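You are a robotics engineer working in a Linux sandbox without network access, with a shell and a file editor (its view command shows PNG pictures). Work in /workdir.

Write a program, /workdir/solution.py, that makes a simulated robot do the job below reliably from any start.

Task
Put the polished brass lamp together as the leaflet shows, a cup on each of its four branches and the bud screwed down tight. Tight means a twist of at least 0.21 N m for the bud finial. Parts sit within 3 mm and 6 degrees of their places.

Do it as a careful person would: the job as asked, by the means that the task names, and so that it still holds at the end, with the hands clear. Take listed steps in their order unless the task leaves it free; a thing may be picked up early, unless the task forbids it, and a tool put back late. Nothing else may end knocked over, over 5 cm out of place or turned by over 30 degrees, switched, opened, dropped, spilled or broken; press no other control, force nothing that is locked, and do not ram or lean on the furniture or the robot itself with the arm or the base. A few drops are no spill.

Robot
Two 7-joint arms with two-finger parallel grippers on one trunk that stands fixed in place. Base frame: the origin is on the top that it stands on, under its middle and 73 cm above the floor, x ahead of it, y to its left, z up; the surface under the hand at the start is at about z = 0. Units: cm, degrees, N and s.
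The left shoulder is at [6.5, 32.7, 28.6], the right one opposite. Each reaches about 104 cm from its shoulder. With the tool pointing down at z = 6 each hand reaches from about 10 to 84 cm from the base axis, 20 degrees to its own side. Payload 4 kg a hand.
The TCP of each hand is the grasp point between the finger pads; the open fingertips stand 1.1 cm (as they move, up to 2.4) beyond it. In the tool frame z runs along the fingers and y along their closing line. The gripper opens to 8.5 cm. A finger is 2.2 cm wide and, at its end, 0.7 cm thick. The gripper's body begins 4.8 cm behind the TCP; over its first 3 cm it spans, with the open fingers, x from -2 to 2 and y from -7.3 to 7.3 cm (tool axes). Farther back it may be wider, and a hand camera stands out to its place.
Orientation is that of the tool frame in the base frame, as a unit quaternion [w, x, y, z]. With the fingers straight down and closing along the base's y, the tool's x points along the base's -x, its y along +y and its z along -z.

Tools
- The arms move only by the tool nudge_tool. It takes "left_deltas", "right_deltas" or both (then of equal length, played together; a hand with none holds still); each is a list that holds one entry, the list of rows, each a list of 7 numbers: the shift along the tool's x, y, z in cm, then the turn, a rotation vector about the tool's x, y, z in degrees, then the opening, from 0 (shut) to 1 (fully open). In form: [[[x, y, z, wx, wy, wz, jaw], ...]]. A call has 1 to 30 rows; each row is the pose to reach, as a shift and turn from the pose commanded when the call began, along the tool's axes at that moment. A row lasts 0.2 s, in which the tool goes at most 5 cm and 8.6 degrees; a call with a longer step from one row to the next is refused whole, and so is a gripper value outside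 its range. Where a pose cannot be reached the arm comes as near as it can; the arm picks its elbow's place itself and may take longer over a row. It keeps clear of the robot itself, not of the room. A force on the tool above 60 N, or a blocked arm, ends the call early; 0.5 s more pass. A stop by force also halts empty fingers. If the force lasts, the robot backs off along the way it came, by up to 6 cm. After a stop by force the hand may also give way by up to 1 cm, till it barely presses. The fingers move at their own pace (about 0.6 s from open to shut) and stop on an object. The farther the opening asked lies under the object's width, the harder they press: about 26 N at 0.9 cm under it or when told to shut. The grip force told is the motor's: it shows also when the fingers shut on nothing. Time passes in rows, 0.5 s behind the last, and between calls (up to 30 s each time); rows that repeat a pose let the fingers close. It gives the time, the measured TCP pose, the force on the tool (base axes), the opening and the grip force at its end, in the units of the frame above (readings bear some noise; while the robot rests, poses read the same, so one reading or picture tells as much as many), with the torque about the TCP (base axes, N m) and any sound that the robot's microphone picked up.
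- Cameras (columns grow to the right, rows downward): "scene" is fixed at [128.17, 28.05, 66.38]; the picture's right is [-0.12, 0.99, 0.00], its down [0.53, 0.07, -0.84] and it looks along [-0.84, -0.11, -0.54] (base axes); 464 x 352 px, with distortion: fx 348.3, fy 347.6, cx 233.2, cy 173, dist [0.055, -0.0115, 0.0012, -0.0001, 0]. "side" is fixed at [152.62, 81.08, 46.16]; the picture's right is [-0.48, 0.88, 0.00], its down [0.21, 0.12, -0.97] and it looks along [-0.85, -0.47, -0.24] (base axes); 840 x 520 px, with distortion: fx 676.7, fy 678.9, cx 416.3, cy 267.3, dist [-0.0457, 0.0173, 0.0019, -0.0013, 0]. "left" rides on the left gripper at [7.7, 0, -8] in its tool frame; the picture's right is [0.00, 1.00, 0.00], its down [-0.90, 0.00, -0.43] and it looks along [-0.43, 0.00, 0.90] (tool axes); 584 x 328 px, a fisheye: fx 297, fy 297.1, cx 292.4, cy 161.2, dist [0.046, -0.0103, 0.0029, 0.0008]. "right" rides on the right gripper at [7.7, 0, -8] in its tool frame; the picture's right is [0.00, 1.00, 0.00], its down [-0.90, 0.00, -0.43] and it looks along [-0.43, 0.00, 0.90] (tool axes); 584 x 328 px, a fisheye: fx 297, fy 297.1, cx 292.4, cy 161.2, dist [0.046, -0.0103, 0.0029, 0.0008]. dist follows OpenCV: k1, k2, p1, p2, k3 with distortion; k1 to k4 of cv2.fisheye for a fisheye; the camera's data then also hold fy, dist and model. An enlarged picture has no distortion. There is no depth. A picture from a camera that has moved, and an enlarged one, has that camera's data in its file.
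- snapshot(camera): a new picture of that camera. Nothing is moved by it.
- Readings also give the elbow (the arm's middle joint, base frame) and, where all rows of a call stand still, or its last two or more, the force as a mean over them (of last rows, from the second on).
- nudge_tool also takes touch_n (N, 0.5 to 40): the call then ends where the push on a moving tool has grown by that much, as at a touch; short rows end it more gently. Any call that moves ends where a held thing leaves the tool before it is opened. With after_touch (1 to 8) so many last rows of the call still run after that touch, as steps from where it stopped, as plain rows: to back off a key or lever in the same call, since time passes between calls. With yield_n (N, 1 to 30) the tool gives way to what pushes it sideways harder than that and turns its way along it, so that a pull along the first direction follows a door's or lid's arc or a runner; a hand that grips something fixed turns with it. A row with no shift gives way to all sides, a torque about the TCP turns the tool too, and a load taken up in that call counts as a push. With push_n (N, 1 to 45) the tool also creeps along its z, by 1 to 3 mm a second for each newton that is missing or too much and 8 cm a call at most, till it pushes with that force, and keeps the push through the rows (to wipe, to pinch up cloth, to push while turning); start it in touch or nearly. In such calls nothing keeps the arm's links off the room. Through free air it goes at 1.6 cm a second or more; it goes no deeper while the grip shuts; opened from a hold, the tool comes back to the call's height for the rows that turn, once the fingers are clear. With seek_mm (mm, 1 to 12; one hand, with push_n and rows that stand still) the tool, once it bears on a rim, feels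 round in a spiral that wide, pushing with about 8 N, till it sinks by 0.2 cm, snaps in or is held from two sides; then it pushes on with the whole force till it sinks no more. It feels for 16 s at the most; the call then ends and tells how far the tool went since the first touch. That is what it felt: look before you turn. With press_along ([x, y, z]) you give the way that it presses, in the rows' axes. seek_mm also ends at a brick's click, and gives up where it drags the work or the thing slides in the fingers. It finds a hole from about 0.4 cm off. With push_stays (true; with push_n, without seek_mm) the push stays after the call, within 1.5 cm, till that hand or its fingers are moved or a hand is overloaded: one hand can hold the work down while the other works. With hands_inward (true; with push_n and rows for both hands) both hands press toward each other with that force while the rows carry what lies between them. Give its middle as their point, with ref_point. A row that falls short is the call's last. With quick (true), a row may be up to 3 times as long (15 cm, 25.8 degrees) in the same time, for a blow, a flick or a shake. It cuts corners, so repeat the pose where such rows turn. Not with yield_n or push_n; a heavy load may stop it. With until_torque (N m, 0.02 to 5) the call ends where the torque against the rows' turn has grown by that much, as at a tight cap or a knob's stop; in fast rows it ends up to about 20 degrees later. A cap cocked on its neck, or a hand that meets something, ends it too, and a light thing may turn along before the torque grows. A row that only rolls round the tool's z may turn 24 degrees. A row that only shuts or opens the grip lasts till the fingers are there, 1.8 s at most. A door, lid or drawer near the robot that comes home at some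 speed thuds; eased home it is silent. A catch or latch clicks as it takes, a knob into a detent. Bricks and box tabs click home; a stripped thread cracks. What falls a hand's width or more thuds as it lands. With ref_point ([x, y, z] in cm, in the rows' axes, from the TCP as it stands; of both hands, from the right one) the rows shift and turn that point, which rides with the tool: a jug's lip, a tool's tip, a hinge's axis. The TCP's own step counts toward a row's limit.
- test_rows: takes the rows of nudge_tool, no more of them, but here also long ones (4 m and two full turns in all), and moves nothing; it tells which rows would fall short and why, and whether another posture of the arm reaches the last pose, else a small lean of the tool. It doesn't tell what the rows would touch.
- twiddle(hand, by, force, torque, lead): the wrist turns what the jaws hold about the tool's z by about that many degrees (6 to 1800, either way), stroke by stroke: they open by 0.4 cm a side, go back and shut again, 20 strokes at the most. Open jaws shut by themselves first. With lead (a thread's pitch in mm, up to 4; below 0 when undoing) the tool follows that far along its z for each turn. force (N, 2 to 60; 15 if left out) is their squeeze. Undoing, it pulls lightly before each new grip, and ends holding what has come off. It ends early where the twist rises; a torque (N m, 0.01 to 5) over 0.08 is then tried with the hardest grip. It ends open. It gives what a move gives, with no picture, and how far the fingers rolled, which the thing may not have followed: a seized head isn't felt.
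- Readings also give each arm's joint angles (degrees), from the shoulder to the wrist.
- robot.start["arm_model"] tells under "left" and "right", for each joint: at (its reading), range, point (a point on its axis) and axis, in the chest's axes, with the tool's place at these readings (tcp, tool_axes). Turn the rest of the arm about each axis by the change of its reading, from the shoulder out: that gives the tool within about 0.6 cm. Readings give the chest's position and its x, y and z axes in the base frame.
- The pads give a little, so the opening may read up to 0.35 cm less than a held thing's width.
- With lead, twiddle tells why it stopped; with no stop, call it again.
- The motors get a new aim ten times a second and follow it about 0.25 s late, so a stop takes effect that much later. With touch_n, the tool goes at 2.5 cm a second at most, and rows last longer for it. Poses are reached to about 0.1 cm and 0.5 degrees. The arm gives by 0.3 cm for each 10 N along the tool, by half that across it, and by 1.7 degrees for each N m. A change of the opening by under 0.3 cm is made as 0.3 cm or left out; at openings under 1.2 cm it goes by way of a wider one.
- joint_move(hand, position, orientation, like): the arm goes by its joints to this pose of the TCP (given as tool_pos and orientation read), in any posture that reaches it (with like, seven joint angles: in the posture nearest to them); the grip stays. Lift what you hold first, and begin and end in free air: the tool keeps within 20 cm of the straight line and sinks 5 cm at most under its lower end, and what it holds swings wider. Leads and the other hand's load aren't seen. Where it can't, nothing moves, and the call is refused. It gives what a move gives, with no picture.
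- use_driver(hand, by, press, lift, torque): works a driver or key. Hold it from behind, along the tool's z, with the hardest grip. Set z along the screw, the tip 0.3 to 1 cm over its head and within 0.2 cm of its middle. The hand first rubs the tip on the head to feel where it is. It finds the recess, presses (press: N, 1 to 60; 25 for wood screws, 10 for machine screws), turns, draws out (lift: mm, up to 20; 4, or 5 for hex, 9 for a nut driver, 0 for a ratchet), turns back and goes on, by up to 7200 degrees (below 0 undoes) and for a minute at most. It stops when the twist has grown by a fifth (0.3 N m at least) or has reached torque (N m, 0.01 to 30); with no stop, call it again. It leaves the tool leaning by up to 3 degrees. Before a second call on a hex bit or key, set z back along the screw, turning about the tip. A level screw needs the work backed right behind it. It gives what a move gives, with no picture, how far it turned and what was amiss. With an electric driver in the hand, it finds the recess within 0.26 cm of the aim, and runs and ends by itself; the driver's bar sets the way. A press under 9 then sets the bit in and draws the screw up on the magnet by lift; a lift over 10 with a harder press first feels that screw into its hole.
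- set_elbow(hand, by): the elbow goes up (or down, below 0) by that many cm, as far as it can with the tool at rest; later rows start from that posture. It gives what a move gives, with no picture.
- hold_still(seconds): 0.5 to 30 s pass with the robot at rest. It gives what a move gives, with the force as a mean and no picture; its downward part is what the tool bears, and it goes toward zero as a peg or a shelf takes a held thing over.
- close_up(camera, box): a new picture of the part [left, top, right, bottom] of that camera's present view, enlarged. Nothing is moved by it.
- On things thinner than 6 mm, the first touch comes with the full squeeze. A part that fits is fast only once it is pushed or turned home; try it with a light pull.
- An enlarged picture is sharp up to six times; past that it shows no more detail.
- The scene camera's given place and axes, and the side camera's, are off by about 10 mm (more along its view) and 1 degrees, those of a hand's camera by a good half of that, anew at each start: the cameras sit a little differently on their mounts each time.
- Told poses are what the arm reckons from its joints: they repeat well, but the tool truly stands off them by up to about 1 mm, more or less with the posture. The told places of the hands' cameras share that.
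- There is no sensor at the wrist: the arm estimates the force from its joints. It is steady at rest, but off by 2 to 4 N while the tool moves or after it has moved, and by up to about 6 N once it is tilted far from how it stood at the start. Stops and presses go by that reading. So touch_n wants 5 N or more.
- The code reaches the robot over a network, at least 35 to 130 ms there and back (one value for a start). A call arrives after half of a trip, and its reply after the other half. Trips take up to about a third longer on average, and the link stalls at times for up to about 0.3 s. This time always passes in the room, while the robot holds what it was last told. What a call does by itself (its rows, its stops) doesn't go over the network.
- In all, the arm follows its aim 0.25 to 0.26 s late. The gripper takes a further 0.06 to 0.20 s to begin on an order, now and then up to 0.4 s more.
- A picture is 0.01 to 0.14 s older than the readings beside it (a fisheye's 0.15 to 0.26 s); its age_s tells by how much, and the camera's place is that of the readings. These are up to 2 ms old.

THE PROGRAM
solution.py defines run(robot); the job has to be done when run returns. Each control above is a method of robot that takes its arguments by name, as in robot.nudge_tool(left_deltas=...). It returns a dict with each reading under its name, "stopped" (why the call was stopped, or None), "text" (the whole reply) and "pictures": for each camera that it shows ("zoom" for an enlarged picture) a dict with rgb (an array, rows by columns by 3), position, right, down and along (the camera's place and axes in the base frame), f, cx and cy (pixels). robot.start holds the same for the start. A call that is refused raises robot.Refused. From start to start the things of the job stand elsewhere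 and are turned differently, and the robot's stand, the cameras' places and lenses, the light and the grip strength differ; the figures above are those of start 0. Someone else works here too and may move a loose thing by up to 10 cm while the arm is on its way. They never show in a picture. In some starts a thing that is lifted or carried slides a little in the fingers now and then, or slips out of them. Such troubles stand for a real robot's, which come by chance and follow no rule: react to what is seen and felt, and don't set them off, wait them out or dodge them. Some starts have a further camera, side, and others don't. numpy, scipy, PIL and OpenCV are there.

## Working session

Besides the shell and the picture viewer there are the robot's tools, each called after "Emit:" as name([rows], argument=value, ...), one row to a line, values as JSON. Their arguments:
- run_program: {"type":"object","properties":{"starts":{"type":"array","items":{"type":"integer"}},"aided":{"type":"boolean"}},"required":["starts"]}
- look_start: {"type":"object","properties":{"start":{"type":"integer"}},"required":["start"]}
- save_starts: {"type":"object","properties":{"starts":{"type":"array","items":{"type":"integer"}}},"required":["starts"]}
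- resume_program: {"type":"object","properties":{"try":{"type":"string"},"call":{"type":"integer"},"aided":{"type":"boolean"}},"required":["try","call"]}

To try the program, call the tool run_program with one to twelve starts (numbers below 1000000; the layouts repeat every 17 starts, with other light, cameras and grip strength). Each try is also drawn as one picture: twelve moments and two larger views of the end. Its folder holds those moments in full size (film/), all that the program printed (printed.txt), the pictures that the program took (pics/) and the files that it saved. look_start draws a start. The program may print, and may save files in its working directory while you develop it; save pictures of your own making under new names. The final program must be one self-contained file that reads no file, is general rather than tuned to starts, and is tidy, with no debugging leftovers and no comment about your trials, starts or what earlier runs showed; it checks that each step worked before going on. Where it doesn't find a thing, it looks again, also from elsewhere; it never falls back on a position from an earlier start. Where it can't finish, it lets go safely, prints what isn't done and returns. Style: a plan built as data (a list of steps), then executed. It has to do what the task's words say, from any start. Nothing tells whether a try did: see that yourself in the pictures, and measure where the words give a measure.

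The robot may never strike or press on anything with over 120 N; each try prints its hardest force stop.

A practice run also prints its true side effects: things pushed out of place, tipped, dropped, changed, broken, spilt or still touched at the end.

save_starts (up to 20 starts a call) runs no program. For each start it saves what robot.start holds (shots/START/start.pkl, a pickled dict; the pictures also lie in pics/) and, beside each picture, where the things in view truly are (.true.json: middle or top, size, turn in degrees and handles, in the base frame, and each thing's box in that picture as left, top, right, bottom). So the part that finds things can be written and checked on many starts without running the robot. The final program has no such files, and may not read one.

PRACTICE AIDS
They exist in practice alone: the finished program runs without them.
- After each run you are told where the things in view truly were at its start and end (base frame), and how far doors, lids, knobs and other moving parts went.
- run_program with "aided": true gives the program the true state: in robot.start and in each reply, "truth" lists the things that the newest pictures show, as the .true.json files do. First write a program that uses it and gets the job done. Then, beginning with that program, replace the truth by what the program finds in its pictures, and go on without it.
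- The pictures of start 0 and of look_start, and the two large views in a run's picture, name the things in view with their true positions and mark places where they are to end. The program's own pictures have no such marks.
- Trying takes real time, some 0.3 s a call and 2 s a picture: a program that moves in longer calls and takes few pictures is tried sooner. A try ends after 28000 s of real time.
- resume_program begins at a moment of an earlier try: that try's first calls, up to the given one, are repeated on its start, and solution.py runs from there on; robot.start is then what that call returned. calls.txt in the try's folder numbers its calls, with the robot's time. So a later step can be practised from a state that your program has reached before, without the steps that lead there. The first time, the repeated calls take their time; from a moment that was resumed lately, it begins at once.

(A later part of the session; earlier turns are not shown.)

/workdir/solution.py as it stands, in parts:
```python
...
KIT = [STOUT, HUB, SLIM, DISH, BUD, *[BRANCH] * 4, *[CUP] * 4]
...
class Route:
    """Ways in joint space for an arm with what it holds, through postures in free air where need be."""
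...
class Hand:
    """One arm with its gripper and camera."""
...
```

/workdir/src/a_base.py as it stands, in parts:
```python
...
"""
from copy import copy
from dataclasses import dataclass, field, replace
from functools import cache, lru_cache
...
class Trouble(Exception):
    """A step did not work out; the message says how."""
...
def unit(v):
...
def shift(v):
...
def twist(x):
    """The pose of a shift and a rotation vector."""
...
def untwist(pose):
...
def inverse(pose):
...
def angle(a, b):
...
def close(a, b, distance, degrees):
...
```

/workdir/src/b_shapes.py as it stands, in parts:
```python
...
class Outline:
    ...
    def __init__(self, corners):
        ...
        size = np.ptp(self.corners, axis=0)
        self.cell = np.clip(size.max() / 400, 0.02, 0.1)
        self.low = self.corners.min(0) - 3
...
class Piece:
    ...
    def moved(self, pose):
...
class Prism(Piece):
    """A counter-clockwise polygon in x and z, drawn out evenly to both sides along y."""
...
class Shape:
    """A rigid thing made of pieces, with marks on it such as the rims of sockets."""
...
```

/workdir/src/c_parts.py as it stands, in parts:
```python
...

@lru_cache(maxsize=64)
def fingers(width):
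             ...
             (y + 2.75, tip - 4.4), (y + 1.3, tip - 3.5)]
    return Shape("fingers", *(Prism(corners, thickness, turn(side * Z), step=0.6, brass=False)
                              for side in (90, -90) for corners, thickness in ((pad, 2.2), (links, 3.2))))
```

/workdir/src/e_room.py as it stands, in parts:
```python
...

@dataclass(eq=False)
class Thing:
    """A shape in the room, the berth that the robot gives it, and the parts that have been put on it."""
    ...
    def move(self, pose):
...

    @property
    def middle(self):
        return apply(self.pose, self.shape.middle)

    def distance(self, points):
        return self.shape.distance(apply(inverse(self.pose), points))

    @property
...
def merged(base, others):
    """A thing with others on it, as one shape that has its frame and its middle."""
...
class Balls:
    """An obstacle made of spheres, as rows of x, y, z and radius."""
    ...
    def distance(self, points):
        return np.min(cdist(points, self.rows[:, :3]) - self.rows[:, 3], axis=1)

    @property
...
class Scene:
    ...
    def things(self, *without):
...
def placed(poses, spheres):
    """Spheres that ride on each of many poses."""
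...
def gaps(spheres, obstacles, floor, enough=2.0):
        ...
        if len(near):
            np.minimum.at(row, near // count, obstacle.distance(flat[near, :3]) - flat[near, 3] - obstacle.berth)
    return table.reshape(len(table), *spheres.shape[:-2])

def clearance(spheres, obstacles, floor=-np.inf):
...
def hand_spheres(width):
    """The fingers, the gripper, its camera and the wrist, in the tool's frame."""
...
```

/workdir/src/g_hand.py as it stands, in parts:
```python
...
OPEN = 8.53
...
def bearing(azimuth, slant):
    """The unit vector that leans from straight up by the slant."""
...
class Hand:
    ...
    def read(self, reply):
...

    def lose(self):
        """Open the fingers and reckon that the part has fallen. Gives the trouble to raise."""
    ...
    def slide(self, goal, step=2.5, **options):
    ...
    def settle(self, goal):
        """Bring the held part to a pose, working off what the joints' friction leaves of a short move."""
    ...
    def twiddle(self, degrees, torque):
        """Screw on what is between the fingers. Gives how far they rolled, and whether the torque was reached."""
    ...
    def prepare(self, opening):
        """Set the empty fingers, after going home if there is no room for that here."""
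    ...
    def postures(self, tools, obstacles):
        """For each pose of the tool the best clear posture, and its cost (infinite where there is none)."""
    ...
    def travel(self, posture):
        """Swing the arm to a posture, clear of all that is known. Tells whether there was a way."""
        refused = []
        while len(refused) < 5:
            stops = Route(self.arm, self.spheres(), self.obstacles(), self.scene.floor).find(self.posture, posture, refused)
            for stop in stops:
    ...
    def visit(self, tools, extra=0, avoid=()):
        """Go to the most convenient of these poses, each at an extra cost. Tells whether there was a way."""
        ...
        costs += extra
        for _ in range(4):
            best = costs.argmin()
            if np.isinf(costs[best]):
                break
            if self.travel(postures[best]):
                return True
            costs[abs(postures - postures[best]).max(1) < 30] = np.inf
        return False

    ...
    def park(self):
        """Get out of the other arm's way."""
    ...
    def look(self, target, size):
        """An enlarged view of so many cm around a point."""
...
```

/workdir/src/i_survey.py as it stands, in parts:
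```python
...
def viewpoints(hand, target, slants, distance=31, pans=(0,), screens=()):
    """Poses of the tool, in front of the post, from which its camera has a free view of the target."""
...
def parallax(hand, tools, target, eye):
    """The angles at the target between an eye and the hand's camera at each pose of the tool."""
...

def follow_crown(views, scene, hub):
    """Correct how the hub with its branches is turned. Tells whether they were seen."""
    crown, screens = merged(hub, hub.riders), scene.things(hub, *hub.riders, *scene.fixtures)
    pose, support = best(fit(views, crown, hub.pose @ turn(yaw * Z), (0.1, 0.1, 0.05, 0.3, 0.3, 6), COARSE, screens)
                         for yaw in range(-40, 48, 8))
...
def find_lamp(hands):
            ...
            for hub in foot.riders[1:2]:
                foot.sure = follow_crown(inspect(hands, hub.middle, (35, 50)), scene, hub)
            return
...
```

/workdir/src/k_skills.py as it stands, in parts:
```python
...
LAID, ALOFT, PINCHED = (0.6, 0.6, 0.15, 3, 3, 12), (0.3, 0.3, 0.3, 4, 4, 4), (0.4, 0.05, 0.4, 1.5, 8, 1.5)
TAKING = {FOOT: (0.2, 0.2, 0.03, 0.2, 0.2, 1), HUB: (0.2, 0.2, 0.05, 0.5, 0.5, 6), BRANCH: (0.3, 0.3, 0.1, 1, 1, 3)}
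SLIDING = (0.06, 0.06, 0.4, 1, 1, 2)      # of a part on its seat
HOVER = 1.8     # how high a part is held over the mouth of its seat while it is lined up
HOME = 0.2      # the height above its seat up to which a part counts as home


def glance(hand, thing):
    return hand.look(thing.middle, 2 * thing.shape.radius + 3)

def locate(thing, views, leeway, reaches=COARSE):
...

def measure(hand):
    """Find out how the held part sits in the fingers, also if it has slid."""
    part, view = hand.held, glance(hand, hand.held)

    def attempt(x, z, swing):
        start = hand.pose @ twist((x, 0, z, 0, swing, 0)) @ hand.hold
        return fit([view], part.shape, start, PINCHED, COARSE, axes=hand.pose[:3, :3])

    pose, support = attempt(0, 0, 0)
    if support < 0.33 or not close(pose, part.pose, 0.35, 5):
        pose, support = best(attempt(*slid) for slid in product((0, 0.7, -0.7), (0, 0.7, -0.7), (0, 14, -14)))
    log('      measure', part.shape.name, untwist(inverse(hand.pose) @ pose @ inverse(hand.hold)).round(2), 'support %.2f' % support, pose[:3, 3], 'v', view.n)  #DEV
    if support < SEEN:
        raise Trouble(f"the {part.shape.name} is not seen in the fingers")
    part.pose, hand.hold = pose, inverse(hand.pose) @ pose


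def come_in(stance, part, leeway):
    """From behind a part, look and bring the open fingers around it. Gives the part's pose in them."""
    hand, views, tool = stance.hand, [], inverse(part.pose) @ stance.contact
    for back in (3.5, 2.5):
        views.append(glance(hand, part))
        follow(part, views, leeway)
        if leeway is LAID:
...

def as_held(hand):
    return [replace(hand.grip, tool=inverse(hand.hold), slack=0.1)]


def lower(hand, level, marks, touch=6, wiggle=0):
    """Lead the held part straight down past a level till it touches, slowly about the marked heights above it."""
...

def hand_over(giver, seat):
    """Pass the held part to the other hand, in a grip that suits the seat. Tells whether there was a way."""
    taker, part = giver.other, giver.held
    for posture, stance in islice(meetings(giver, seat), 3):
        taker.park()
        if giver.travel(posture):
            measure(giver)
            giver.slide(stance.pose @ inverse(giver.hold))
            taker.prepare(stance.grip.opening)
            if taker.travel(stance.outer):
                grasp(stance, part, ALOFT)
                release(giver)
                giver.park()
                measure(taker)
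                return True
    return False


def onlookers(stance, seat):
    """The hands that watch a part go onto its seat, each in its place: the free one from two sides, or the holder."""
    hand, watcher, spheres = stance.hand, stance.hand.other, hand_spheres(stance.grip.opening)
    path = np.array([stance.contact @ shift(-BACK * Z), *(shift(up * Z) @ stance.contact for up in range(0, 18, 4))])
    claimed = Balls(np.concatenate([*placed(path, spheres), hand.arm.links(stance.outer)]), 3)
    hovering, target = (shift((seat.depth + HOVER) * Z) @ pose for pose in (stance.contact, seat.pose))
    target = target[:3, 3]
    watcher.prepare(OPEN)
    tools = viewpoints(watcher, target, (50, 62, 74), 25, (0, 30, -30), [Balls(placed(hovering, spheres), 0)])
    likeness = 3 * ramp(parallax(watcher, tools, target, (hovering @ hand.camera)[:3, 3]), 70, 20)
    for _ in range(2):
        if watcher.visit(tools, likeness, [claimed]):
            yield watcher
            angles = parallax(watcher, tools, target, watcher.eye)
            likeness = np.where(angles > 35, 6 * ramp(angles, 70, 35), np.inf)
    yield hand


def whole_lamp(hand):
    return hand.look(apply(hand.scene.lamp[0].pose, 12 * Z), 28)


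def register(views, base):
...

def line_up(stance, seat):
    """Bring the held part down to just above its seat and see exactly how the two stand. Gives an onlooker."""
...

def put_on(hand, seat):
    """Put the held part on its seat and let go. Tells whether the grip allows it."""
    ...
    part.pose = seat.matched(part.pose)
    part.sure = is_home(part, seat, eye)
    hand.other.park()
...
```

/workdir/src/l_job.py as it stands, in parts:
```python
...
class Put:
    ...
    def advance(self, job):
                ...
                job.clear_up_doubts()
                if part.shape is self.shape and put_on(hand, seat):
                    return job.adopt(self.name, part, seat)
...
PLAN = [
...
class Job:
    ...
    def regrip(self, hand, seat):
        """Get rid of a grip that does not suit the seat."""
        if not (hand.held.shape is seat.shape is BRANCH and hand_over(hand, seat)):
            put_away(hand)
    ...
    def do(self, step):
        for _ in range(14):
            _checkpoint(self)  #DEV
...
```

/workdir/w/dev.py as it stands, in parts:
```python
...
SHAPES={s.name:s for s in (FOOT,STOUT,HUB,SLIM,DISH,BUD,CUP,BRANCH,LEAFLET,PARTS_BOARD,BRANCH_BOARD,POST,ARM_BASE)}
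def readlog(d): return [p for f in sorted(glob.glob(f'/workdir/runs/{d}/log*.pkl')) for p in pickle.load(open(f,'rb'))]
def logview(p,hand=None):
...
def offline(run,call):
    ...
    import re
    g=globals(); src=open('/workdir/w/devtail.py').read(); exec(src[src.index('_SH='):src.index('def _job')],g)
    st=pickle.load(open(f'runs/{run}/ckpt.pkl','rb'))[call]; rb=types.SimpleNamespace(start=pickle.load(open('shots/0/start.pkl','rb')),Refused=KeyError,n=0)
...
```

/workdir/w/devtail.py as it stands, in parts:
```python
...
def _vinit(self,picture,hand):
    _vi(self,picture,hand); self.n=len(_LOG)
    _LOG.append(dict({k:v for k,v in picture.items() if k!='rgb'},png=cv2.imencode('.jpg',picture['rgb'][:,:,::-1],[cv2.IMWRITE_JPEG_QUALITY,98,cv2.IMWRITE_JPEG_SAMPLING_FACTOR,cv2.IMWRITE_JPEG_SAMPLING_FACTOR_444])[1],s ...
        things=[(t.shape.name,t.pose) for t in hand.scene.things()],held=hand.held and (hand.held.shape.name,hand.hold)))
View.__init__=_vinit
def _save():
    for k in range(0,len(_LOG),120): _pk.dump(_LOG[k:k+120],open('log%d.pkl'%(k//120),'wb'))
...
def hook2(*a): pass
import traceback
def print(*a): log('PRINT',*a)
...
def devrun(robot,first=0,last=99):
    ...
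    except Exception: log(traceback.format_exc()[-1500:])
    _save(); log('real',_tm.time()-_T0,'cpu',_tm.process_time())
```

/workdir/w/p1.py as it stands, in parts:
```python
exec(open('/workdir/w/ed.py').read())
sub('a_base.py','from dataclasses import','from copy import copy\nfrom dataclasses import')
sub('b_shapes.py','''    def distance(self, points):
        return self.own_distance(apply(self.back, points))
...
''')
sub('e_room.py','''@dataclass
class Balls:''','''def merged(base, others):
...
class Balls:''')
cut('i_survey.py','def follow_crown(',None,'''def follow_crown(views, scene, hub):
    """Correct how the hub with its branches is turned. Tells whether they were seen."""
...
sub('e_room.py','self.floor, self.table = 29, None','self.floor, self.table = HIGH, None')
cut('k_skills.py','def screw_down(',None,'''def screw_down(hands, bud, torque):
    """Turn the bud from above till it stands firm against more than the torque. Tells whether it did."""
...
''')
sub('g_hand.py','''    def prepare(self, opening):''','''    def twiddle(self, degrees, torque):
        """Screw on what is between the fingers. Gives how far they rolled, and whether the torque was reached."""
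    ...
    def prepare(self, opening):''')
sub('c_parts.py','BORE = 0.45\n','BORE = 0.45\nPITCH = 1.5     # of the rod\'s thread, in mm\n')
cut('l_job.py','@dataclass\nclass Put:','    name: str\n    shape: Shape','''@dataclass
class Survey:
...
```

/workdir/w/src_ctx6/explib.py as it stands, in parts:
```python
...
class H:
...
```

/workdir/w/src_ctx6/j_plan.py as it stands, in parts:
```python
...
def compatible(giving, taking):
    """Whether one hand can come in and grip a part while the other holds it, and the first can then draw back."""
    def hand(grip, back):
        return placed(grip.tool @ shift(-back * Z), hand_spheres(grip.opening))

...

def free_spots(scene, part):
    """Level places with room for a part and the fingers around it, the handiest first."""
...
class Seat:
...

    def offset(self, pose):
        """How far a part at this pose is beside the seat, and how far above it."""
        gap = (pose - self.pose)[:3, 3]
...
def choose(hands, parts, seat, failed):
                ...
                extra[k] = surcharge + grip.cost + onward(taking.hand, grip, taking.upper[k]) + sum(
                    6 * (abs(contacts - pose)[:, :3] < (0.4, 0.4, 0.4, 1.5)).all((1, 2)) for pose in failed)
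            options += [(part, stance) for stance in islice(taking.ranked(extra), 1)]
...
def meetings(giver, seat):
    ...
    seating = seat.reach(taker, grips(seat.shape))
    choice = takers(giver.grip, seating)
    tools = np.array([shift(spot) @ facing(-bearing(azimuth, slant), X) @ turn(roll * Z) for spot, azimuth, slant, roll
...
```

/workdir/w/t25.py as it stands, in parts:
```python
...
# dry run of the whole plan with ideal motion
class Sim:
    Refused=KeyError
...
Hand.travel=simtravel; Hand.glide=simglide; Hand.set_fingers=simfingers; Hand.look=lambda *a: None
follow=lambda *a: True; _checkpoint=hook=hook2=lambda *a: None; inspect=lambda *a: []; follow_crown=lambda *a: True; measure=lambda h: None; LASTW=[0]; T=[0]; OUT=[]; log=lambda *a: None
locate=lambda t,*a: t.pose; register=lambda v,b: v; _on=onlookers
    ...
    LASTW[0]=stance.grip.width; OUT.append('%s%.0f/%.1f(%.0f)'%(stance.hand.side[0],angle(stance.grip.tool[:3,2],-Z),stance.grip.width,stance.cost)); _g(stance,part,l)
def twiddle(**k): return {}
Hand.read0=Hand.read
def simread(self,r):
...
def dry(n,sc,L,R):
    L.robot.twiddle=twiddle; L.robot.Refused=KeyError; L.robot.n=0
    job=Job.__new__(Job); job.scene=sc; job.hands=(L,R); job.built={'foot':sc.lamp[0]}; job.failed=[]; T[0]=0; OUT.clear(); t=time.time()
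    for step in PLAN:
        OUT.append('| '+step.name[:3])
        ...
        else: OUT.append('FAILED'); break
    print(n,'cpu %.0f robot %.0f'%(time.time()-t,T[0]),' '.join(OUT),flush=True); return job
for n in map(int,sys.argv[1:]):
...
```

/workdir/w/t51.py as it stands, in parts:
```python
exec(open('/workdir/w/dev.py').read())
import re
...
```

```bash
cd /workdir; cat > w/st.py <<'E'
import re,glob,sys,numpy as np,collections
D=collections.defaultdict(list)
for f in glob.glob(f'/workdir/runs/{sys.argv[1]}_start*/trace.txt'):
    for l in open(f,errors='ignore'):
        m=re.match(r' +(measure|locate) ([a-z ]+) \[(.*?)\] support (\S+)',l)
        if m: D[m[1],m[2]].append([float(m[4]),*map(float,m[3].split())])
for k,v in sorted(D.items()):
    v=np.array(v); print(k,len(v),'support',np.percentile(v[:,0],[0,2,10,50]).round(2),'shift',np.percentile(np.linalg.norm(v[:,1:4],axis=1),[50,90,99,100]).round(2),'turn',np.percentile(np.linalg.norm(v[:,4:],axis=1),[50,90,99,100]).round(1))
E
python w/st.py 024; cat w/ed.py; cat w/smoke.py
```

```text
('locate', 'branch') 360 support [0.   0.16 0.27 0.49] shift [0.09 0.21 0.31 0.42] turn [ 0.4  1.2  3.1 12.3]
('locate', 'bud') 43 support [0.24 0.24 0.31 0.4 ] shift [0.08 0.17 0.26 0.27] turn [0.2 0.7 1.2 1.3]
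('locate', 'cup') 136 support [0.22 0.26 0.34 0.52] shift [0.07 0.16 0.41 0.51] turn [0.4 1.3 2.6 3.3]
('locate', 'dish') 25 support [0.3  0.32 0.35 0.52] shift [0.09 0.19 0.24 0.25] turn [0.8 1.4 1.9 2.1]
('locate', 'foot') 344 support [0.   0.28 0.48 0.54] shift [0.04 0.11 0.22 0.25] turn [0.1 0.2 0.8 1.3]
('locate', 'hub') 242 support [0.   0.23 0.38 0.53] shift [0.07 0.13 0.21 0.24] turn [0.1 0.7 1.5 3.2]
('locate', 'slim stem') 31 support [0.35 0.36 0.4  0.5 ] shift [0.06 0.2  0.22 0.22] turn [0.2 0.4 2.4 2.6]
('locate', 'stout stem') 60 support [0.23 0.26 0.29 0.42] shift [0.06 0.17 0.3  0.35] turn [0.2 0.6 1.9 2.7]
('measure', 'branch') 158 support [0.3  0.35 0.4  0.5 ] shift [0.09 0.18 0.44 1.26] turn [ 0.6  1.7  3.3 22.7]
('measure', 'bud') 17 support [0.42 0.42 0.43 0.47] shift [0.08 0.13 0.17 0.17] turn [0.5 1.1 2.2 2.4]
('measure', 'cup') 76 support [0.5  0.52 0.53 0.62] shift [0.06 0.18 0.39 0.47] turn [0.2 1.8 6.5 7.5]
('measure', 'dish') 15 support [0.45 0.45 0.47 0.5 ] shift [0.05 0.18 0.5  0.55] turn [0.7 2.  2.4 2.5]
('measure', 'hub') 36 support [0.66 0.66 0.67 0.72] shift [0.04 0.07 0.1  0.1 ] turn [0.3 0.5 0.7 0.7]
('measure', 'slim stem') 18 support [0.52 0.53 0.54 0.62] shift [0.07 0.16 0.35 0.38] turn [0.2 2.  2.9 3. ]
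('measure', 'stout stem') 36 support [0.41 0.44 0.47 0.6 ] shift [0.05 0.13 0.28 0.29] turn [0.3 0.9 2.5 2.7]
def sub(f,a,b,n=1):
    f='/workdir/src/'+f; s=open(f).read(); assert s.count(a)>=1,(f,a)
    if n==1: assert s.count(a)==1,(f,a,s.count(a))
    open(f,'w').write(s.replace(a,b))
def cut(f,a,b,new):
    "replace from the start of a up to the start of b (or the end)"
    f='/workdir/src/'+f; s=open(f).read(); i=s.index(a); j=s.index(b,i+1) if b else len(s)
    open(f,'w').write(s[:i]+new+s[j:])
# runs solution.py against a kinematic mock with blank pictures: catches errors in the first calls and undefined names
import pickle, runpy, numpy as np, os, sys, ast, builtins, symtable
os.makedirs('/tmp/smoke',exist_ok=True); os.chdir('/tmp/smoke'); src=open('/workdir/solution.py').read()
G=runpy.run_path('/workdir/solution.py')
def walk(t):
    for s in t.get_symbols():
        if s.is_global() and s.is_referenced() and s.get_name() not in G and not hasattr(builtins,s.get_name()): print('UNDEFINED',s.get_name(),'in',t.get_name())
    for c in t.get_children(): walk(c)
walk(symtable.symtable(src,'s','exec'))
class R:
    class Refused(Exception): pass
    start=pickle.load(open('/workdir/shots/0/start.pkl','rb'))
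    def __getattr__(s,name):
        def f(**k):
            p=s.start['pictures']['left']
            return dict(s.start,stopped=None,text='',pictures={'zoom':p})
        return f
G['run'](R())
if os.path.exists('trace.txt'): os.system('tail -7 trace.txt | cut -c1-150')
```

```bash
cd /workdir; cp -r src w/src_ctx7; cat > w/p2.py <<'E'
exec(open('/workdir/w/ed.py').read())
sub('e_room.py','''        return np.min(cdist(points, self.rows[:, :3]) - self.rows[:, 3], axis=1)
''','''        return np.concatenate([np.min(cdist(batch, self.rows[:, :3]) - self.rows[:, 3], axis=1)
                               for batch in np.array_split(points, len(points) // 1000 + 1)])
''')
sub('e_room.py','''            np.minimum.at(row, near // count, obstacle.distance(flat[near, :3]) - flat[near, 3] - obstacle.berth)
''','''            np.minimum.at(row, near // count, obstacle.distance(flat[near, :3]) - flat[near, 3] - obstacle.berth)
''')
cut('j_plan.py','''    def hand(grip, back):
        return placed(grip.tool @ shift(-back''','''def free_spots''','''    def clear(giver_width, go, taker_width, come):
        giver, width = giving.tool @ shift(-go * Z), round(giver_width, 1)
        return clearance(placed(taking.tool @ shift(-come * Z), hand_spheres(round(taker_width, 1))),
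                         [Thing(fingers(width), giver, 0.45), Balls(placed(giver, hand_spheres(width)), 0.45)]) >= 0

    return all(clear(giving.width, 0, taking.opening, back) and clear(giving.opening, back, taking.width, 0)
               for back in (0, 1.2, 2.5, 5))


''')
sub('j_plan.py','6 * (abs(contacts - pose)','12 * (abs(contacts - pose)')
sub('j_plan.py','choice = takers(giver.grip, seating)','choice = takers(giver.as_held, seating)')
sub('j_plan.py','''    def offset(self, pose):
        """How far a part at this pose''','''    @property
    def near(self):
        """The height above the seat from which the part, once let go, slides home by itself."""
        return HOME if self.shape is BRANCH else np.clip(self.depth / 2.5, HOME, 0.8)

    def offset(self, pose):
        """How far a part at this pose''')
sub('j_plan.py','''@dataclass
class Seat:''','''HOME = 0.2      # the height above its seat up to which a part counts as home


@dataclass
class Seat:''')
sub('k_skills.py','''HOME = 0.2      # the height above its seat up to which a part counts as home
''','')
sub('k_skills.py','''def as_held(hand):
    return [replace(hand.grip, tool=inverse(hand.hold), slack=0.1)]


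''','')
sub('k_skills.py','as_held(hand)','[hand.as_held]',0)
sub('g_hand.py','''    def lose(self):''','''    @property
    def as_held(self):
        """The grip as it has turned out."""
        return replace(self.grip, tool=inverse(self.hold), slack=0.1)

    def lose(self):''')
sub('g_hand.py','''        while len(refused) < 5:
''','''        while len(refused) < 5 and sum(np.array_equal(stop, posture) for stop in refused) < 2:
''')
sub('g_hand.py','''        for _ in range(4):
            best = costs.argmin()
            if np.isinf(costs[best]):
                break
            if self.travel(postures[best]):
                return True
            costs[abs(postures - postures[best]).max(1) < 30] = np.inf
''','''        for _ in range(6):
            k = costs.argmin()
            if np.isinf(costs[k]):
                break
            if self.travel(postures[k]):
                return True
            costs[abs(postures - postures[k]).max(1) < 30] = np.inf
''')
# measuring
cut('k_skills.py','''def measure(hand):''','''def come_in''','''def measure(hand):
    """Find out how the held part sits in the fingers, also if it has slid."""
    part, view = hand.held, glance(hand, hand.held)

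    def attempt(x, z, swing):
        start = hand.pose @ twist((x, 0, z, 0, swing, 0)) @ hand.hold
        return fit([view], part.shape, start, PINCHED, COARSE, axes=hand.pose[:3, :3])

    pose, support = attempt(0, 0, 0)
    for swings in ((0, 14, -14), (28, -28, 44, -44)):
        if support < 0.33 or not close(pose, part.pose, 0.35, 5):
            slid = [attempt(*start) for start in product((0, 0.7, -0.7), (0, 0.7, -0.7), swings)]
            pose, support = best([(pose, support), *slid])
        if support > 0.33:
            break
    log('      measure', part.shape.name, untwist(inverse(hand.pose) @ pose @ inverse(hand.hold)).round(2), 'support %.2f' % support, pose[:3, 3], 'v', view.n)  #DEV
    part.sure = support > SEEN
    if not part.sure:
        raise Trouble(f"the {part.shape.name} is not seen in the fingers")
    part.pose, hand.hold = pose, inverse(hand.pose) @ pose


''')
sub('k_skills.py','''Reach(hand, poses, [hand.as_held], RISE).nearest(costs), "upper")
    if not stance:
        return False
    measure(hand)
    hand.slide(shift(2 * Z) @ stance.pose @ inverse(hand.hold))
''','''Reach(hand, poses, [hand.as_held], RISE).nearest(costs), "upper")
    if not stance:
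        return False
    with suppress(Trouble):
        measure(hand)
        hand.slide(shift(2 * Z) @ stance.pose @ inverse(hand.hold))
''')
sub('a_base.py','from copy import copy\n','from contextlib import suppress\nfrom copy import copy\n')
cut('k_skills.py','def hand_over','def whole_lamp','''def hand_over(giver, seat):
    """Pass the held part to the other hand, in a grip that suits the seat. Tells whether that worked."""
    taker, part = giver.other, giver.held
    for posture, stance in islice(meetings(giver, seat), 3):
        taker.park()
        if not giver.travel(posture):
            continue
        measure(giver)
        giver.slide(stance.pose @ inverse(giver.hold))
        taker.prepare(stance.grip.opening)
        if taker.travel(stance.outer):
            try:
                grasp(stance, part, ALOFT)
            except Trouble as trouble:
                print(trouble)
                continue
            release(giver)
            giver.park()
            measure(taker)
            return True
    taker.park()
    for grip in grips(part.shape):
        grip.cost += 3 * (grip.width == giver.grip.width)
    return False


def onlookers(stance, seat):
    """The hands that watch a part go onto its seat, each in its place: the free one from two sides, or the holder."""
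    hand, watcher, spheres = stance.hand, stance.hand.other, hand_spheres(stance.grip.opening)
    path = np.array([stance.contact @ shift(-BACK * Z), *(shift(up * Z) @ stance.contact for up in range(0, 18, 4))])
    claimed = Balls(np.concatenate([*placed(path, spheres), hand.arm.links(stance.outer)]), 3)
    hovering, target = (shift((seat.depth + HOVER) * Z) @ pose for pose in (stance.contact, seat.pose))
    target, screens = target[:3, 3], [Balls(placed(hovering, spheres), 0)]
    watcher.prepare(OPEN)
    tools = np.concatenate([viewpoints(watcher, target, slants, distance, (0, 30, -30), screens)
                            for slants, distance in (((50, 62, 74), 25), ((42, 62), 34))])
    rays = (tools @ watcher.camera)[:, :3, 3] - target
    end_on = ramp(abs(unit(rays * (1, 1, 0)) @ seat.base.pose[:3, 0]), 0.75, 0.95) * (seat.base.shape is BRANCH)
    drawbacks = np.linalg.norm(rays, axis=1) / 3 + 5 * end_on
    likeness = 3 * ramp(parallax(watcher, tools, target, (hovering @ hand.camera)[:3, 3]), 70, 20)
    for _ in range(2):
        if watcher.visit(tools, drawbacks + likeness, [claimed]):
            yield watcher
            angles = parallax(watcher, tools, target, watcher.eye)
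            likeness = np.where(angles > 35, 6 * ramp(angles, 70, 35), np.inf)
    yield hand


''')
cut('k_skills.py','def line_up','def put_on','''def sight_seat(views, seat, reaches):
    """Correct where the thing that takes a part is; where the views show too little of it, go by the whole crown."""
    pose, watcher = locate(seat.base, views, TAKING[seat.base.shape], reaches), views[0].hand
    if pose is not None:
        seat.base.move(pose)
    elif seat.base.shape is not FOOT and not watcher.held:
        follow_crown(views, watcher.scene)


def line_up(stance, seat):
    """Bring the held part down to just above its seat and see exactly how the two stand. Gives an onlooker."""
    hand, part, eyes = stance.hand, stance.hand.held, onlookers(stance, seat)
    measure(hand)
    eye = next(eyes)
    sights = [[whole_lamp(eye)]]
    follow(hand.scene.lamp[0], sights[0], FLAT, WIDE[2:] + NEAR)
    sight_seat(sights[0], seat, COARSE)
    if not Reach(hand, [seat.matched(part.pose)], [hand.as_held], seat.rise).feasible():
        raise Trouble(f"the {part.shape.name} or the lamp has shifted")
    hand.slide(shift((seat.depth + HOVER) * Z) @ seat.matched(part.pose) @ inverse(hand.hold))
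    measure(hand)
    sights[0].append(eye.look(part.pose[:3, 3], 12))
    sights += [[whole_lamp(second), second.look(part.pose[:3, 3], 12)] for second in islice(eyes, 1)]
    sight_seat(sum(sights, []), seat, NEAR)
    pose = locate(part, [view for views in sights for view in register(views, seat.base)], ALOFT)
    if pose is not None:
        part.pose, hand.hold = pose, inverse(hand.pose) @ pose
    return eye


def is_down(part, seat, eye, height):
    """Whether an onlooker, or else the hand that holds it, sees the part upright and so near above its seat."""
    pose = locate(part, register([whole_lamp(eye)], seat.base), SLIDING)
    if pose is None and eye.other.held:
        measure(eye.other)
        pose = part.pose
    log('      home?', pose is not None and np.round(seat.offset(pose), 2))  #DEV
    if pose is None or angle(pose[:3, 2], Z) > 5:
        return False
    beside, above = seat.offset(pose)
    return beside < 0.35 and -0.4 < above < height


def insert(hand, seat, eye):
    """Lower the held part home from above its seat, feeling for the way in if it stands on the rim."""
    part, goal = hand.held, seat.matched(hand.held.pose)

    def height():
        return seat.offset(part.pose)[1]

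    for aside in (0 * X, *(0.2 * bearing(azimuth, 90) for azimuth in (0, 180, 60, 240, 120, 300))):
        hand.settle(shift(aside + (seat.depth + 0.7) * Z) @ goal)
        lower(hand, goal[2, 3], [seat.depth, 0])
        log('      short %.2f' % height())  #DEV
        if height() < seat.depth - (0.8 if part.shape is BRANCH else 0.3):
            break
    else:
        hand.scene.lamp[0].sure = False
        raise Trouble(f"the {part.shape.name} did not find its way in")
    for touch, wiggle in ((12, 0), (12, 1), (16, 1.5)):
        if height() < seat.near + 0.3 and is_down(part, seat, eye, seat.near):
            return
        lower(hand, goal[2, 3], [height(), 0], touch, wiggle)
        measure(hand)
        log('      pushed %.2f' % height())  #DEV
        if angle(part.pose[:3, 2], Z) > 5:
            raise Trouble(f"the {part.shape.name} has turned in the fingers")
    if not is_down(part, seat, eye, seat.near):
        raise Trouble(f"the {part.shape.name} did not go home")


''')
sub('k_skills.py','part.sure = is_home(part, seat, eye)','part.sure = is_down(part, seat, eye, HOME)')
sub('i_survey.py','''def follow_crown(views, scene, hub):
    """Correct how the hub with its branches is turned. Tells whether they were seen."""
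    crown, screens = merged(hub, hub.riders), scene.things(hub, *hub.riders, *scene.fixtures)
''','''def follow_crown(views, scene):
    """Correct how the hub with its branches is turned. Tells whether they were seen."""
    hub = next(thing for thing in scene.lamp if thing.shape is HUB)
    crown, screens = merged(hub, hub.riders), scene.things(hub, *hub.riders, *scene.fixtures)
''')
sub('i_survey.py','''(35, 50)), scene, hub)''','''(35, 50)), scene)''')
sub('l_job.py','''                if part.shape is self.shape and put_on(hand, seat):''','''                if part.shape is self.shape and part.sure and put_on(hand, seat):''')
sub('l_job.py','''        if not (hand.held.shape is seat.shape is BRANCH and hand_over(hand, seat)):''','''        if not (hand.held.shape is seat.shape is BRANCH and hand.held.sure and hand_over(hand, seat)):''')
sub('l_job.py','for _ in range(14):','for _ in range(20):')
E
python w/p2.py
python - <<'E'
s=open('/workdir/w/t25.py').read()
s=s.replace("def twiddle(**k): return {}\n","Hand.twiddle=lambda *a: (0,True)\nsight_seat=lambda *a: None\n").replace("L.robot.twiddle=twiddle; ","").replace("for step in PLAN:","for step in PLAN[1:]:")
s=s.replace("' '.join(OUT),flush=True)","'MB',resource.getrusage(0).ru_maxrss//1024,' '.join(OUT),flush=True)").replace("class Sim:","import resource\nclass Sim:")
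open('/workdir/w/t25.py','w').write(s)
E
(OMP_NUM_THREADS=1 timeout 560 python w/t25.py 9 10 1 > w/o1.txt 2>&1 &  OMP_NUM_THREADS=1 timeout 560 python w/t25.py 8 4 5 > w/o2.txt 2>&1; wait); cat w/o1.txt w/o2.txt
```

```text
Traceback (most recent call last):
  File "/workdir/w/t25.py", line 53, in <module>
    dry(n,sc,L,R)
    ~~~^^^^^^^^^^
  File "/workdir/w/t25.py", line 47, in dry
    if step.advance(job): break
       ~~~~~~~~~~~~^^^^^
  File "/workdir/w/_all.py", line 2127, in advance
    follow(bud, views, SLIDING, doubted=foot)
    ~~~~~~^^^^^^^^^^^^^^^^^^^^^^^^^^^^^^^^^^^
TypeError: <lambda>() got an unexpected keyword argument 'doubted'
Traceback (most recent call last):
  File "/workdir/w/t25.py", line 53, in <module>
    dry(n,sc,L,R)
    ~~~^^^^^^^^^^
  File "/workdir/w/t25.py", line 47, in dry
    if step.advance(job): break
       ~~~~~~~~~~~~^^^^^
  File "/workdir/w/_all.py", line 2127, in advance
    follow(bud, views, SLIDING, doubted=foot)
    ~~~~~~^^^^^^^^^^^^^^^^^^^^^^^^^^^^^^^^^^^
TypeError: <lambda>() got an unexpected keyword argument 'doubted'
```

```bash
cd /workdir; cat > w/p2.py <<'E'
exec(open('/workdir/w/ed.py').read())
cut('k_skills.py','''    pose, support = attempt(0, 0, 0)''','''    log('      measure''','''    def search(*swings):
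        return best(attempt(*slid) for slid in product((0, 0.7, -0.7), (0, 0.7, -0.7), swings))

    pose, support = attempt(0, 0, 0)
    if support < 0.33 or not close(pose, part.pose, 0.35, 5):
        pose, support = search(0, 14, -14)
    if support < 0.33:
        pose, support = best([(pose, support), search(28, -28, 44, -44)])
''')
E
python w/p2.py; sed -i 's/follow=lambda \*a: True/follow=lambda *a,**k: True/' w/t25.py
(OMP_NUM_THREADS=1 timeout 570 python w/t25.py 9 10 1 > w/o1.txt 2>&1 &  OMP_NUM_THREADS=1 timeout 570 python w/t25.py 8 4 5 > w/o2.txt 2>&1; wait); cat w/o1.txt w/o2.txt
```

```text
9 cpu 51 robot 669 MB 661 | sto l60/4.2(2) v57 | hub l40/5.8(3) SELF1 v50 | bra l20/0.7(5) v65 | bra r105/1.0(10) l0/0.7(4) v74 | bra r90/5.2(13) l0/0.7(4) v72 | bra r101/5.2(14) l0/0.7(4) v74 | sli l30/2.6(1) v74 | dis r0/2.2(3) v76 | bud r70/3.0(6) v42 | tig | cup l0/4.3(1) v72 | cup l15/4.3(2) v35 | cup l45/4.3(8) v87 | cup l90/4.3(9) v58 | las
10 cpu 33 robot 603 MB 661 | sto l60/4.2(2) v57 | hub l40/5.8(4) v72 | bra r20/0.7(3) v42 | bra r20/0.7(3) v42 | bra r90/1.0(11) l10/0.7(3) v72 | bra r75/1.0(11) l20/0.7(8) SELF1 v45 | sli r30/2.6(2) v101 | dis r0/2.2(3) v79 | bud r60/3.0(6) v42 | tig | cup r15/4.3(1) v72 | cup r15/4.3(2) v113 | cup l30/4.3(2) v57 | cup r90/4.3(11) v72 | las
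1 cpu 59 robot 710 MB 669 | sto r60/4.2(2) v72 | hub l40/5.8(4) v79 | bra l20/0.7(3) v46 | bra r101/5.2(12) l20/0.7(4) v72 | bra l113/5.2(14) r20/0.7(4) v72 | bra l90/5.2(14) r0/0.7(4) v72 | sli l30/2.6(2) v87 | dis r15/2.2(3) v113 | bud l90/3.0(7) v72 | tig | cup l0/4.3(1) v57 | cup l0/4.3(1) v72 | cup l15/4.3(2) v69 | cup l90/4.3(9) v35 | las
8 cpu 51 robot 605 MB 651 | sto r60/4.2(2) v57 | hub l40/5.8(4) v72 | bra r20/0.7(3) v42 | bra r20/0.7(2) v36 | bra r90/1.0(12) l10/0.7(4) v72 | bra r75/1.0(12) l0/0.7(5) v74 | sli l30/2.6(1) v72 | dis r0/2.2(3) v91 | bud r90/3.0(6) v59 | tig | cup r15/4.3(1) v72 | cup r15/4.3(2) v113 | cup l30/4.3(2) v57 | cup r90/4.3(12) v83 | las
4 cpu 47 robot 644 MB 651 | sto r60/4.2(2) v57 | hub l40/5.8(4) v36 | bra r20/0.7(2) v42 | bra r90/1.0(11) l20/0.7(3) v72 | bra r90/1.0(11) l10/0.7(3) v74 | bra l90/1.0(11) r20/0.7(4) v72 | sli l30/2.6(1) v74 | dis r0/2.2(3) v91 | bud r70/3.0(7) SELF1 v71 | tig | cup r15/4.3(1) v72 | cup r15/4.3(2) v113 | cup l30/4.3(2) v57 | cup r15/4.3(2) v102 | las
5 cpu 60 robot 623 MB 654 | sto l60/4.2(2) SELF1 v80 | hub l40/5.8(4) v46 | bra r20/0.7(3) v58 | bra r20/0.7(6) v39 | bra r90/1.0(11) l20/0.7(3) v65 | bra l101/5.2(12) r20/0.7(4) v87 | sli l105/2.6(29) l70/2.6(8) v57 | dis r0/2.2(3) v74 | bud r90/2.3(15) NOWAY v72 | tig | cup l0/4.3(1) v39 | cup l15/4.3(2) v39 | cup l15/4.3(2) v74 | cup r15/4.3(2) v72 | las
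```

```bash
cd /workdir; cat > w/t52.py <<'E'
import sys; a=sys.argv[1:]; sys.argv=sys.argv[:1]
exec(open('/workdir/w/t25.py').read())
import tracemalloc,gc,collections
PK=collections.defaultdict(float)
def wrap(f,name):
    def g(*a,**k):
        c=tracemalloc.get_traced_memory()[0]; tracemalloc.reset_peak(); r=f(*a,**k); PK[name]=max(PK[name],(tracemalloc.get_traced_memory()[1]-c)/1e6); return r
    return g
Reach.__init__=wrap(Reach.__init__,'Reach'); Hand.postures=wrap(Hand.postures,'postures'); viewpoints=wrap(viewpoints,'viewpoints'); Route.find=wrap(Route.find,'find'); free_spots=wrap(free_spots,'free')
n=5; sc,L,R=world(n); V,_,F=calibrated(n); sc.table=scene_of(V,F).table
tracemalloc.start()
wrap(find_parts,'find_parts')(V[:6],sc,KIT,sc.things(*sc.loose)); wrap(find_fixtures,'fix')(V[:6],sc.stand); del V
dry(n,sc,L,R); print(dict(PK),tracemalloc.get_traced_memory()[0]/1e6)
E
OMP_NUM_THREADS=1 timeout 570 python w/t52.py | tail -1; OMP_NUM_THREADS=1 python -c "
import resource,runpy
runpy.run_path('/workdir/solution.py'); print(resource.getrusage(0).ru_maxrss//1024)"; rm -f trace.txt
```

```text
{'find_parts': 65.251068, 'fix': 33.128656, 'Reach': 117.08077, 'find': 7.058374, 'viewpoints': 3.70365, 'postures': 45.088616, 'free': 1.592435} 367.099709
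145
```

```bash
cd /workdir; cat > w/p2.py <<'E'
exec(open('/workdir/w/ed.py').read())
sub('b_shapes.py','self.cell = np.clip(size.max() / 400, 0.02, 0.1)','self.cell = float(np.clip(size.max() / 400, 0.02, 0.1))')
sub('c_parts.py','''    return Shape("fingers", *(Prism(corners, thickness, turn(side * Z), step=0.6, brass=False)
                              for side in (90, -90) for corners, thickness in ((pad, 2.2), (links, 3.2))))
''','''    pieces = Prism(pad, 2.2, step=0.6, brass=False), Prism(links, 3.2, step=0.6, brass=False)
    return Shape("fingers", *(piece.moved(turn(side * Z)) for side in (90, -90) for piece in pieces))
''')
sub('c_parts.py','@lru_cache(maxsize=64)','@lru_cache(maxsize=24)')
s=open('/workdir/w/devtail.py').read()
s=s.replace("self.n=len(_LOG)\n    _LOG.append(dict(","self.n=len(_LOG); _LOG.append(0)\n    _store(dict(")
i=s.index('def _save'); j=s.index('def _pp')
s=s[:i]+"def _store(d):\n    with open('log%d.pks'%((len(_LOG)-1)//100),'ab') as f: _pk.dump(d,f)\ndef _save(): pass\n"+s[j:]
s=s[:s.index('import traceback')]
open('/workdir/w/devtail.py','w').write(s)
s=open('/workdir/w/dev.py').read()
s=s.replace("def readlog(d): return [p for f in sorted(glob.glob(f'/workdir/runs/{d}/log*.pkl')) for p in pickle.load(open(f,'rb'))]",
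"""def _stream(f):
    f=open(f,'rb')
    while f.peek(1): yield pickle.load(f)
def readlog(d): return [p for f in sorted(glob.glob(f'/workdir/runs/{d}/log*.pkl')) for p in pickle.load(open(f,'rb'))]+[p for f in sorted(glob.glob(f'/workdir/runs/{d}/log*.pks')) for p in _stream(f)]""")
open('/workdir/w/dev.py','w').write(s)
s=open('/workdir/w/e11.py').read()
s=s.replace("'cpu',_tm.process_time())","'cpu',_tm.process_time(),'MB',__import__('resource').getrusage(0).ru_maxrss//1024)")
open('/workdir/w/e11.py','w').write(s)
E
python w/p2.py; w/build.sh w/e11.py; (OMP_NUM_THREADS=1 timeout 570 python w/t52.py | tail -2 > w/o1.txt & OMP_NUM_THREADS=1 python w/smoke.py; wait); cat w/o1.txt; ls -la /tmp/smoke
```

```text
2379 solution.py
  File "/workdir/solution.py", line 2273, in do
    raise Trouble("too many attempts")
<run_path>.Trouble: too many attempts

   #1941 0s/110 joint l q [119, -41, 76, 96, 40, 94, 136] dq 169  -> [42.44, 33.97, 32.34] F [0.0, 0.0, 0.0] w 8.53 
   #1942 0s/110 joint r q [21, 27, -22, 82, 10, 73, 137] dq 87  -> [45.58, -5.81, 26.07] F [0.0, 0.0, 0.0] w 8.53 
real 109.86122226715088 cpu 110.335865047 MB 282
UNDEFINED k in top
UNDEFINED socket in top
UNDEFINED side in top
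UNDEFINED segment in top
UNDEFINED s in top
5 cpu 207 robot 608 MB 351 | sto l60/4.2(2) SELF1 v80 | hub l40/5.8(4) v46 | bra r20/0.7(3) v58 | bra r20/0.7(6) v39 | bra r90/1.0(11) l20/0.7(3) v65 | bra l101/5.2(12) r10/0.7(4) v72 | sli l105/2.6(29) l70/2.6(8) v57 | dis r0/2.2(3) v74 | bud r90/2.3(15) NOWAY v72 | tig | cup l0/4.3(1) v39 | cup l15/4.3(2) v39 | cup l15/4.3(2) v74 | cup r15/4.3(2) v72 | las
{'find_parts': 56.292726, 'fix': 33.128656, 'Reach': 115.781997, 'find': 7.058638, 'viewpoints': 3.69381, 'postures': 45.088616, 'free': 1.55696} 70.551786
total 107512
drwxr-xr-x 2 agent agent     4096 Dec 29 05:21 .
drwxrwxrwt 5 root  root      4096 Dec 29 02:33 ..
-rw-r--r-- 1 agent agent  3133675 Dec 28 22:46 log.pkl
-rw-r--r-- 1 agent agent 28915069 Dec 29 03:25 log0.pkl
-rw-r--r-- 1 agent agent 24230752 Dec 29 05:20 log0.pks
-rw-r--r-- 1 agent agent 14940149 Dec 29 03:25 log1.pkl
-rw-r--r-- 1 agent agent 24230755 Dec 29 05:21 log1.pks
-rw-r--r-- 1 agent agent 14538453 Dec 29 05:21 log2.pks
-rw-r--r-- 1 agent agent    76599 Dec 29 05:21 trace.txt
```

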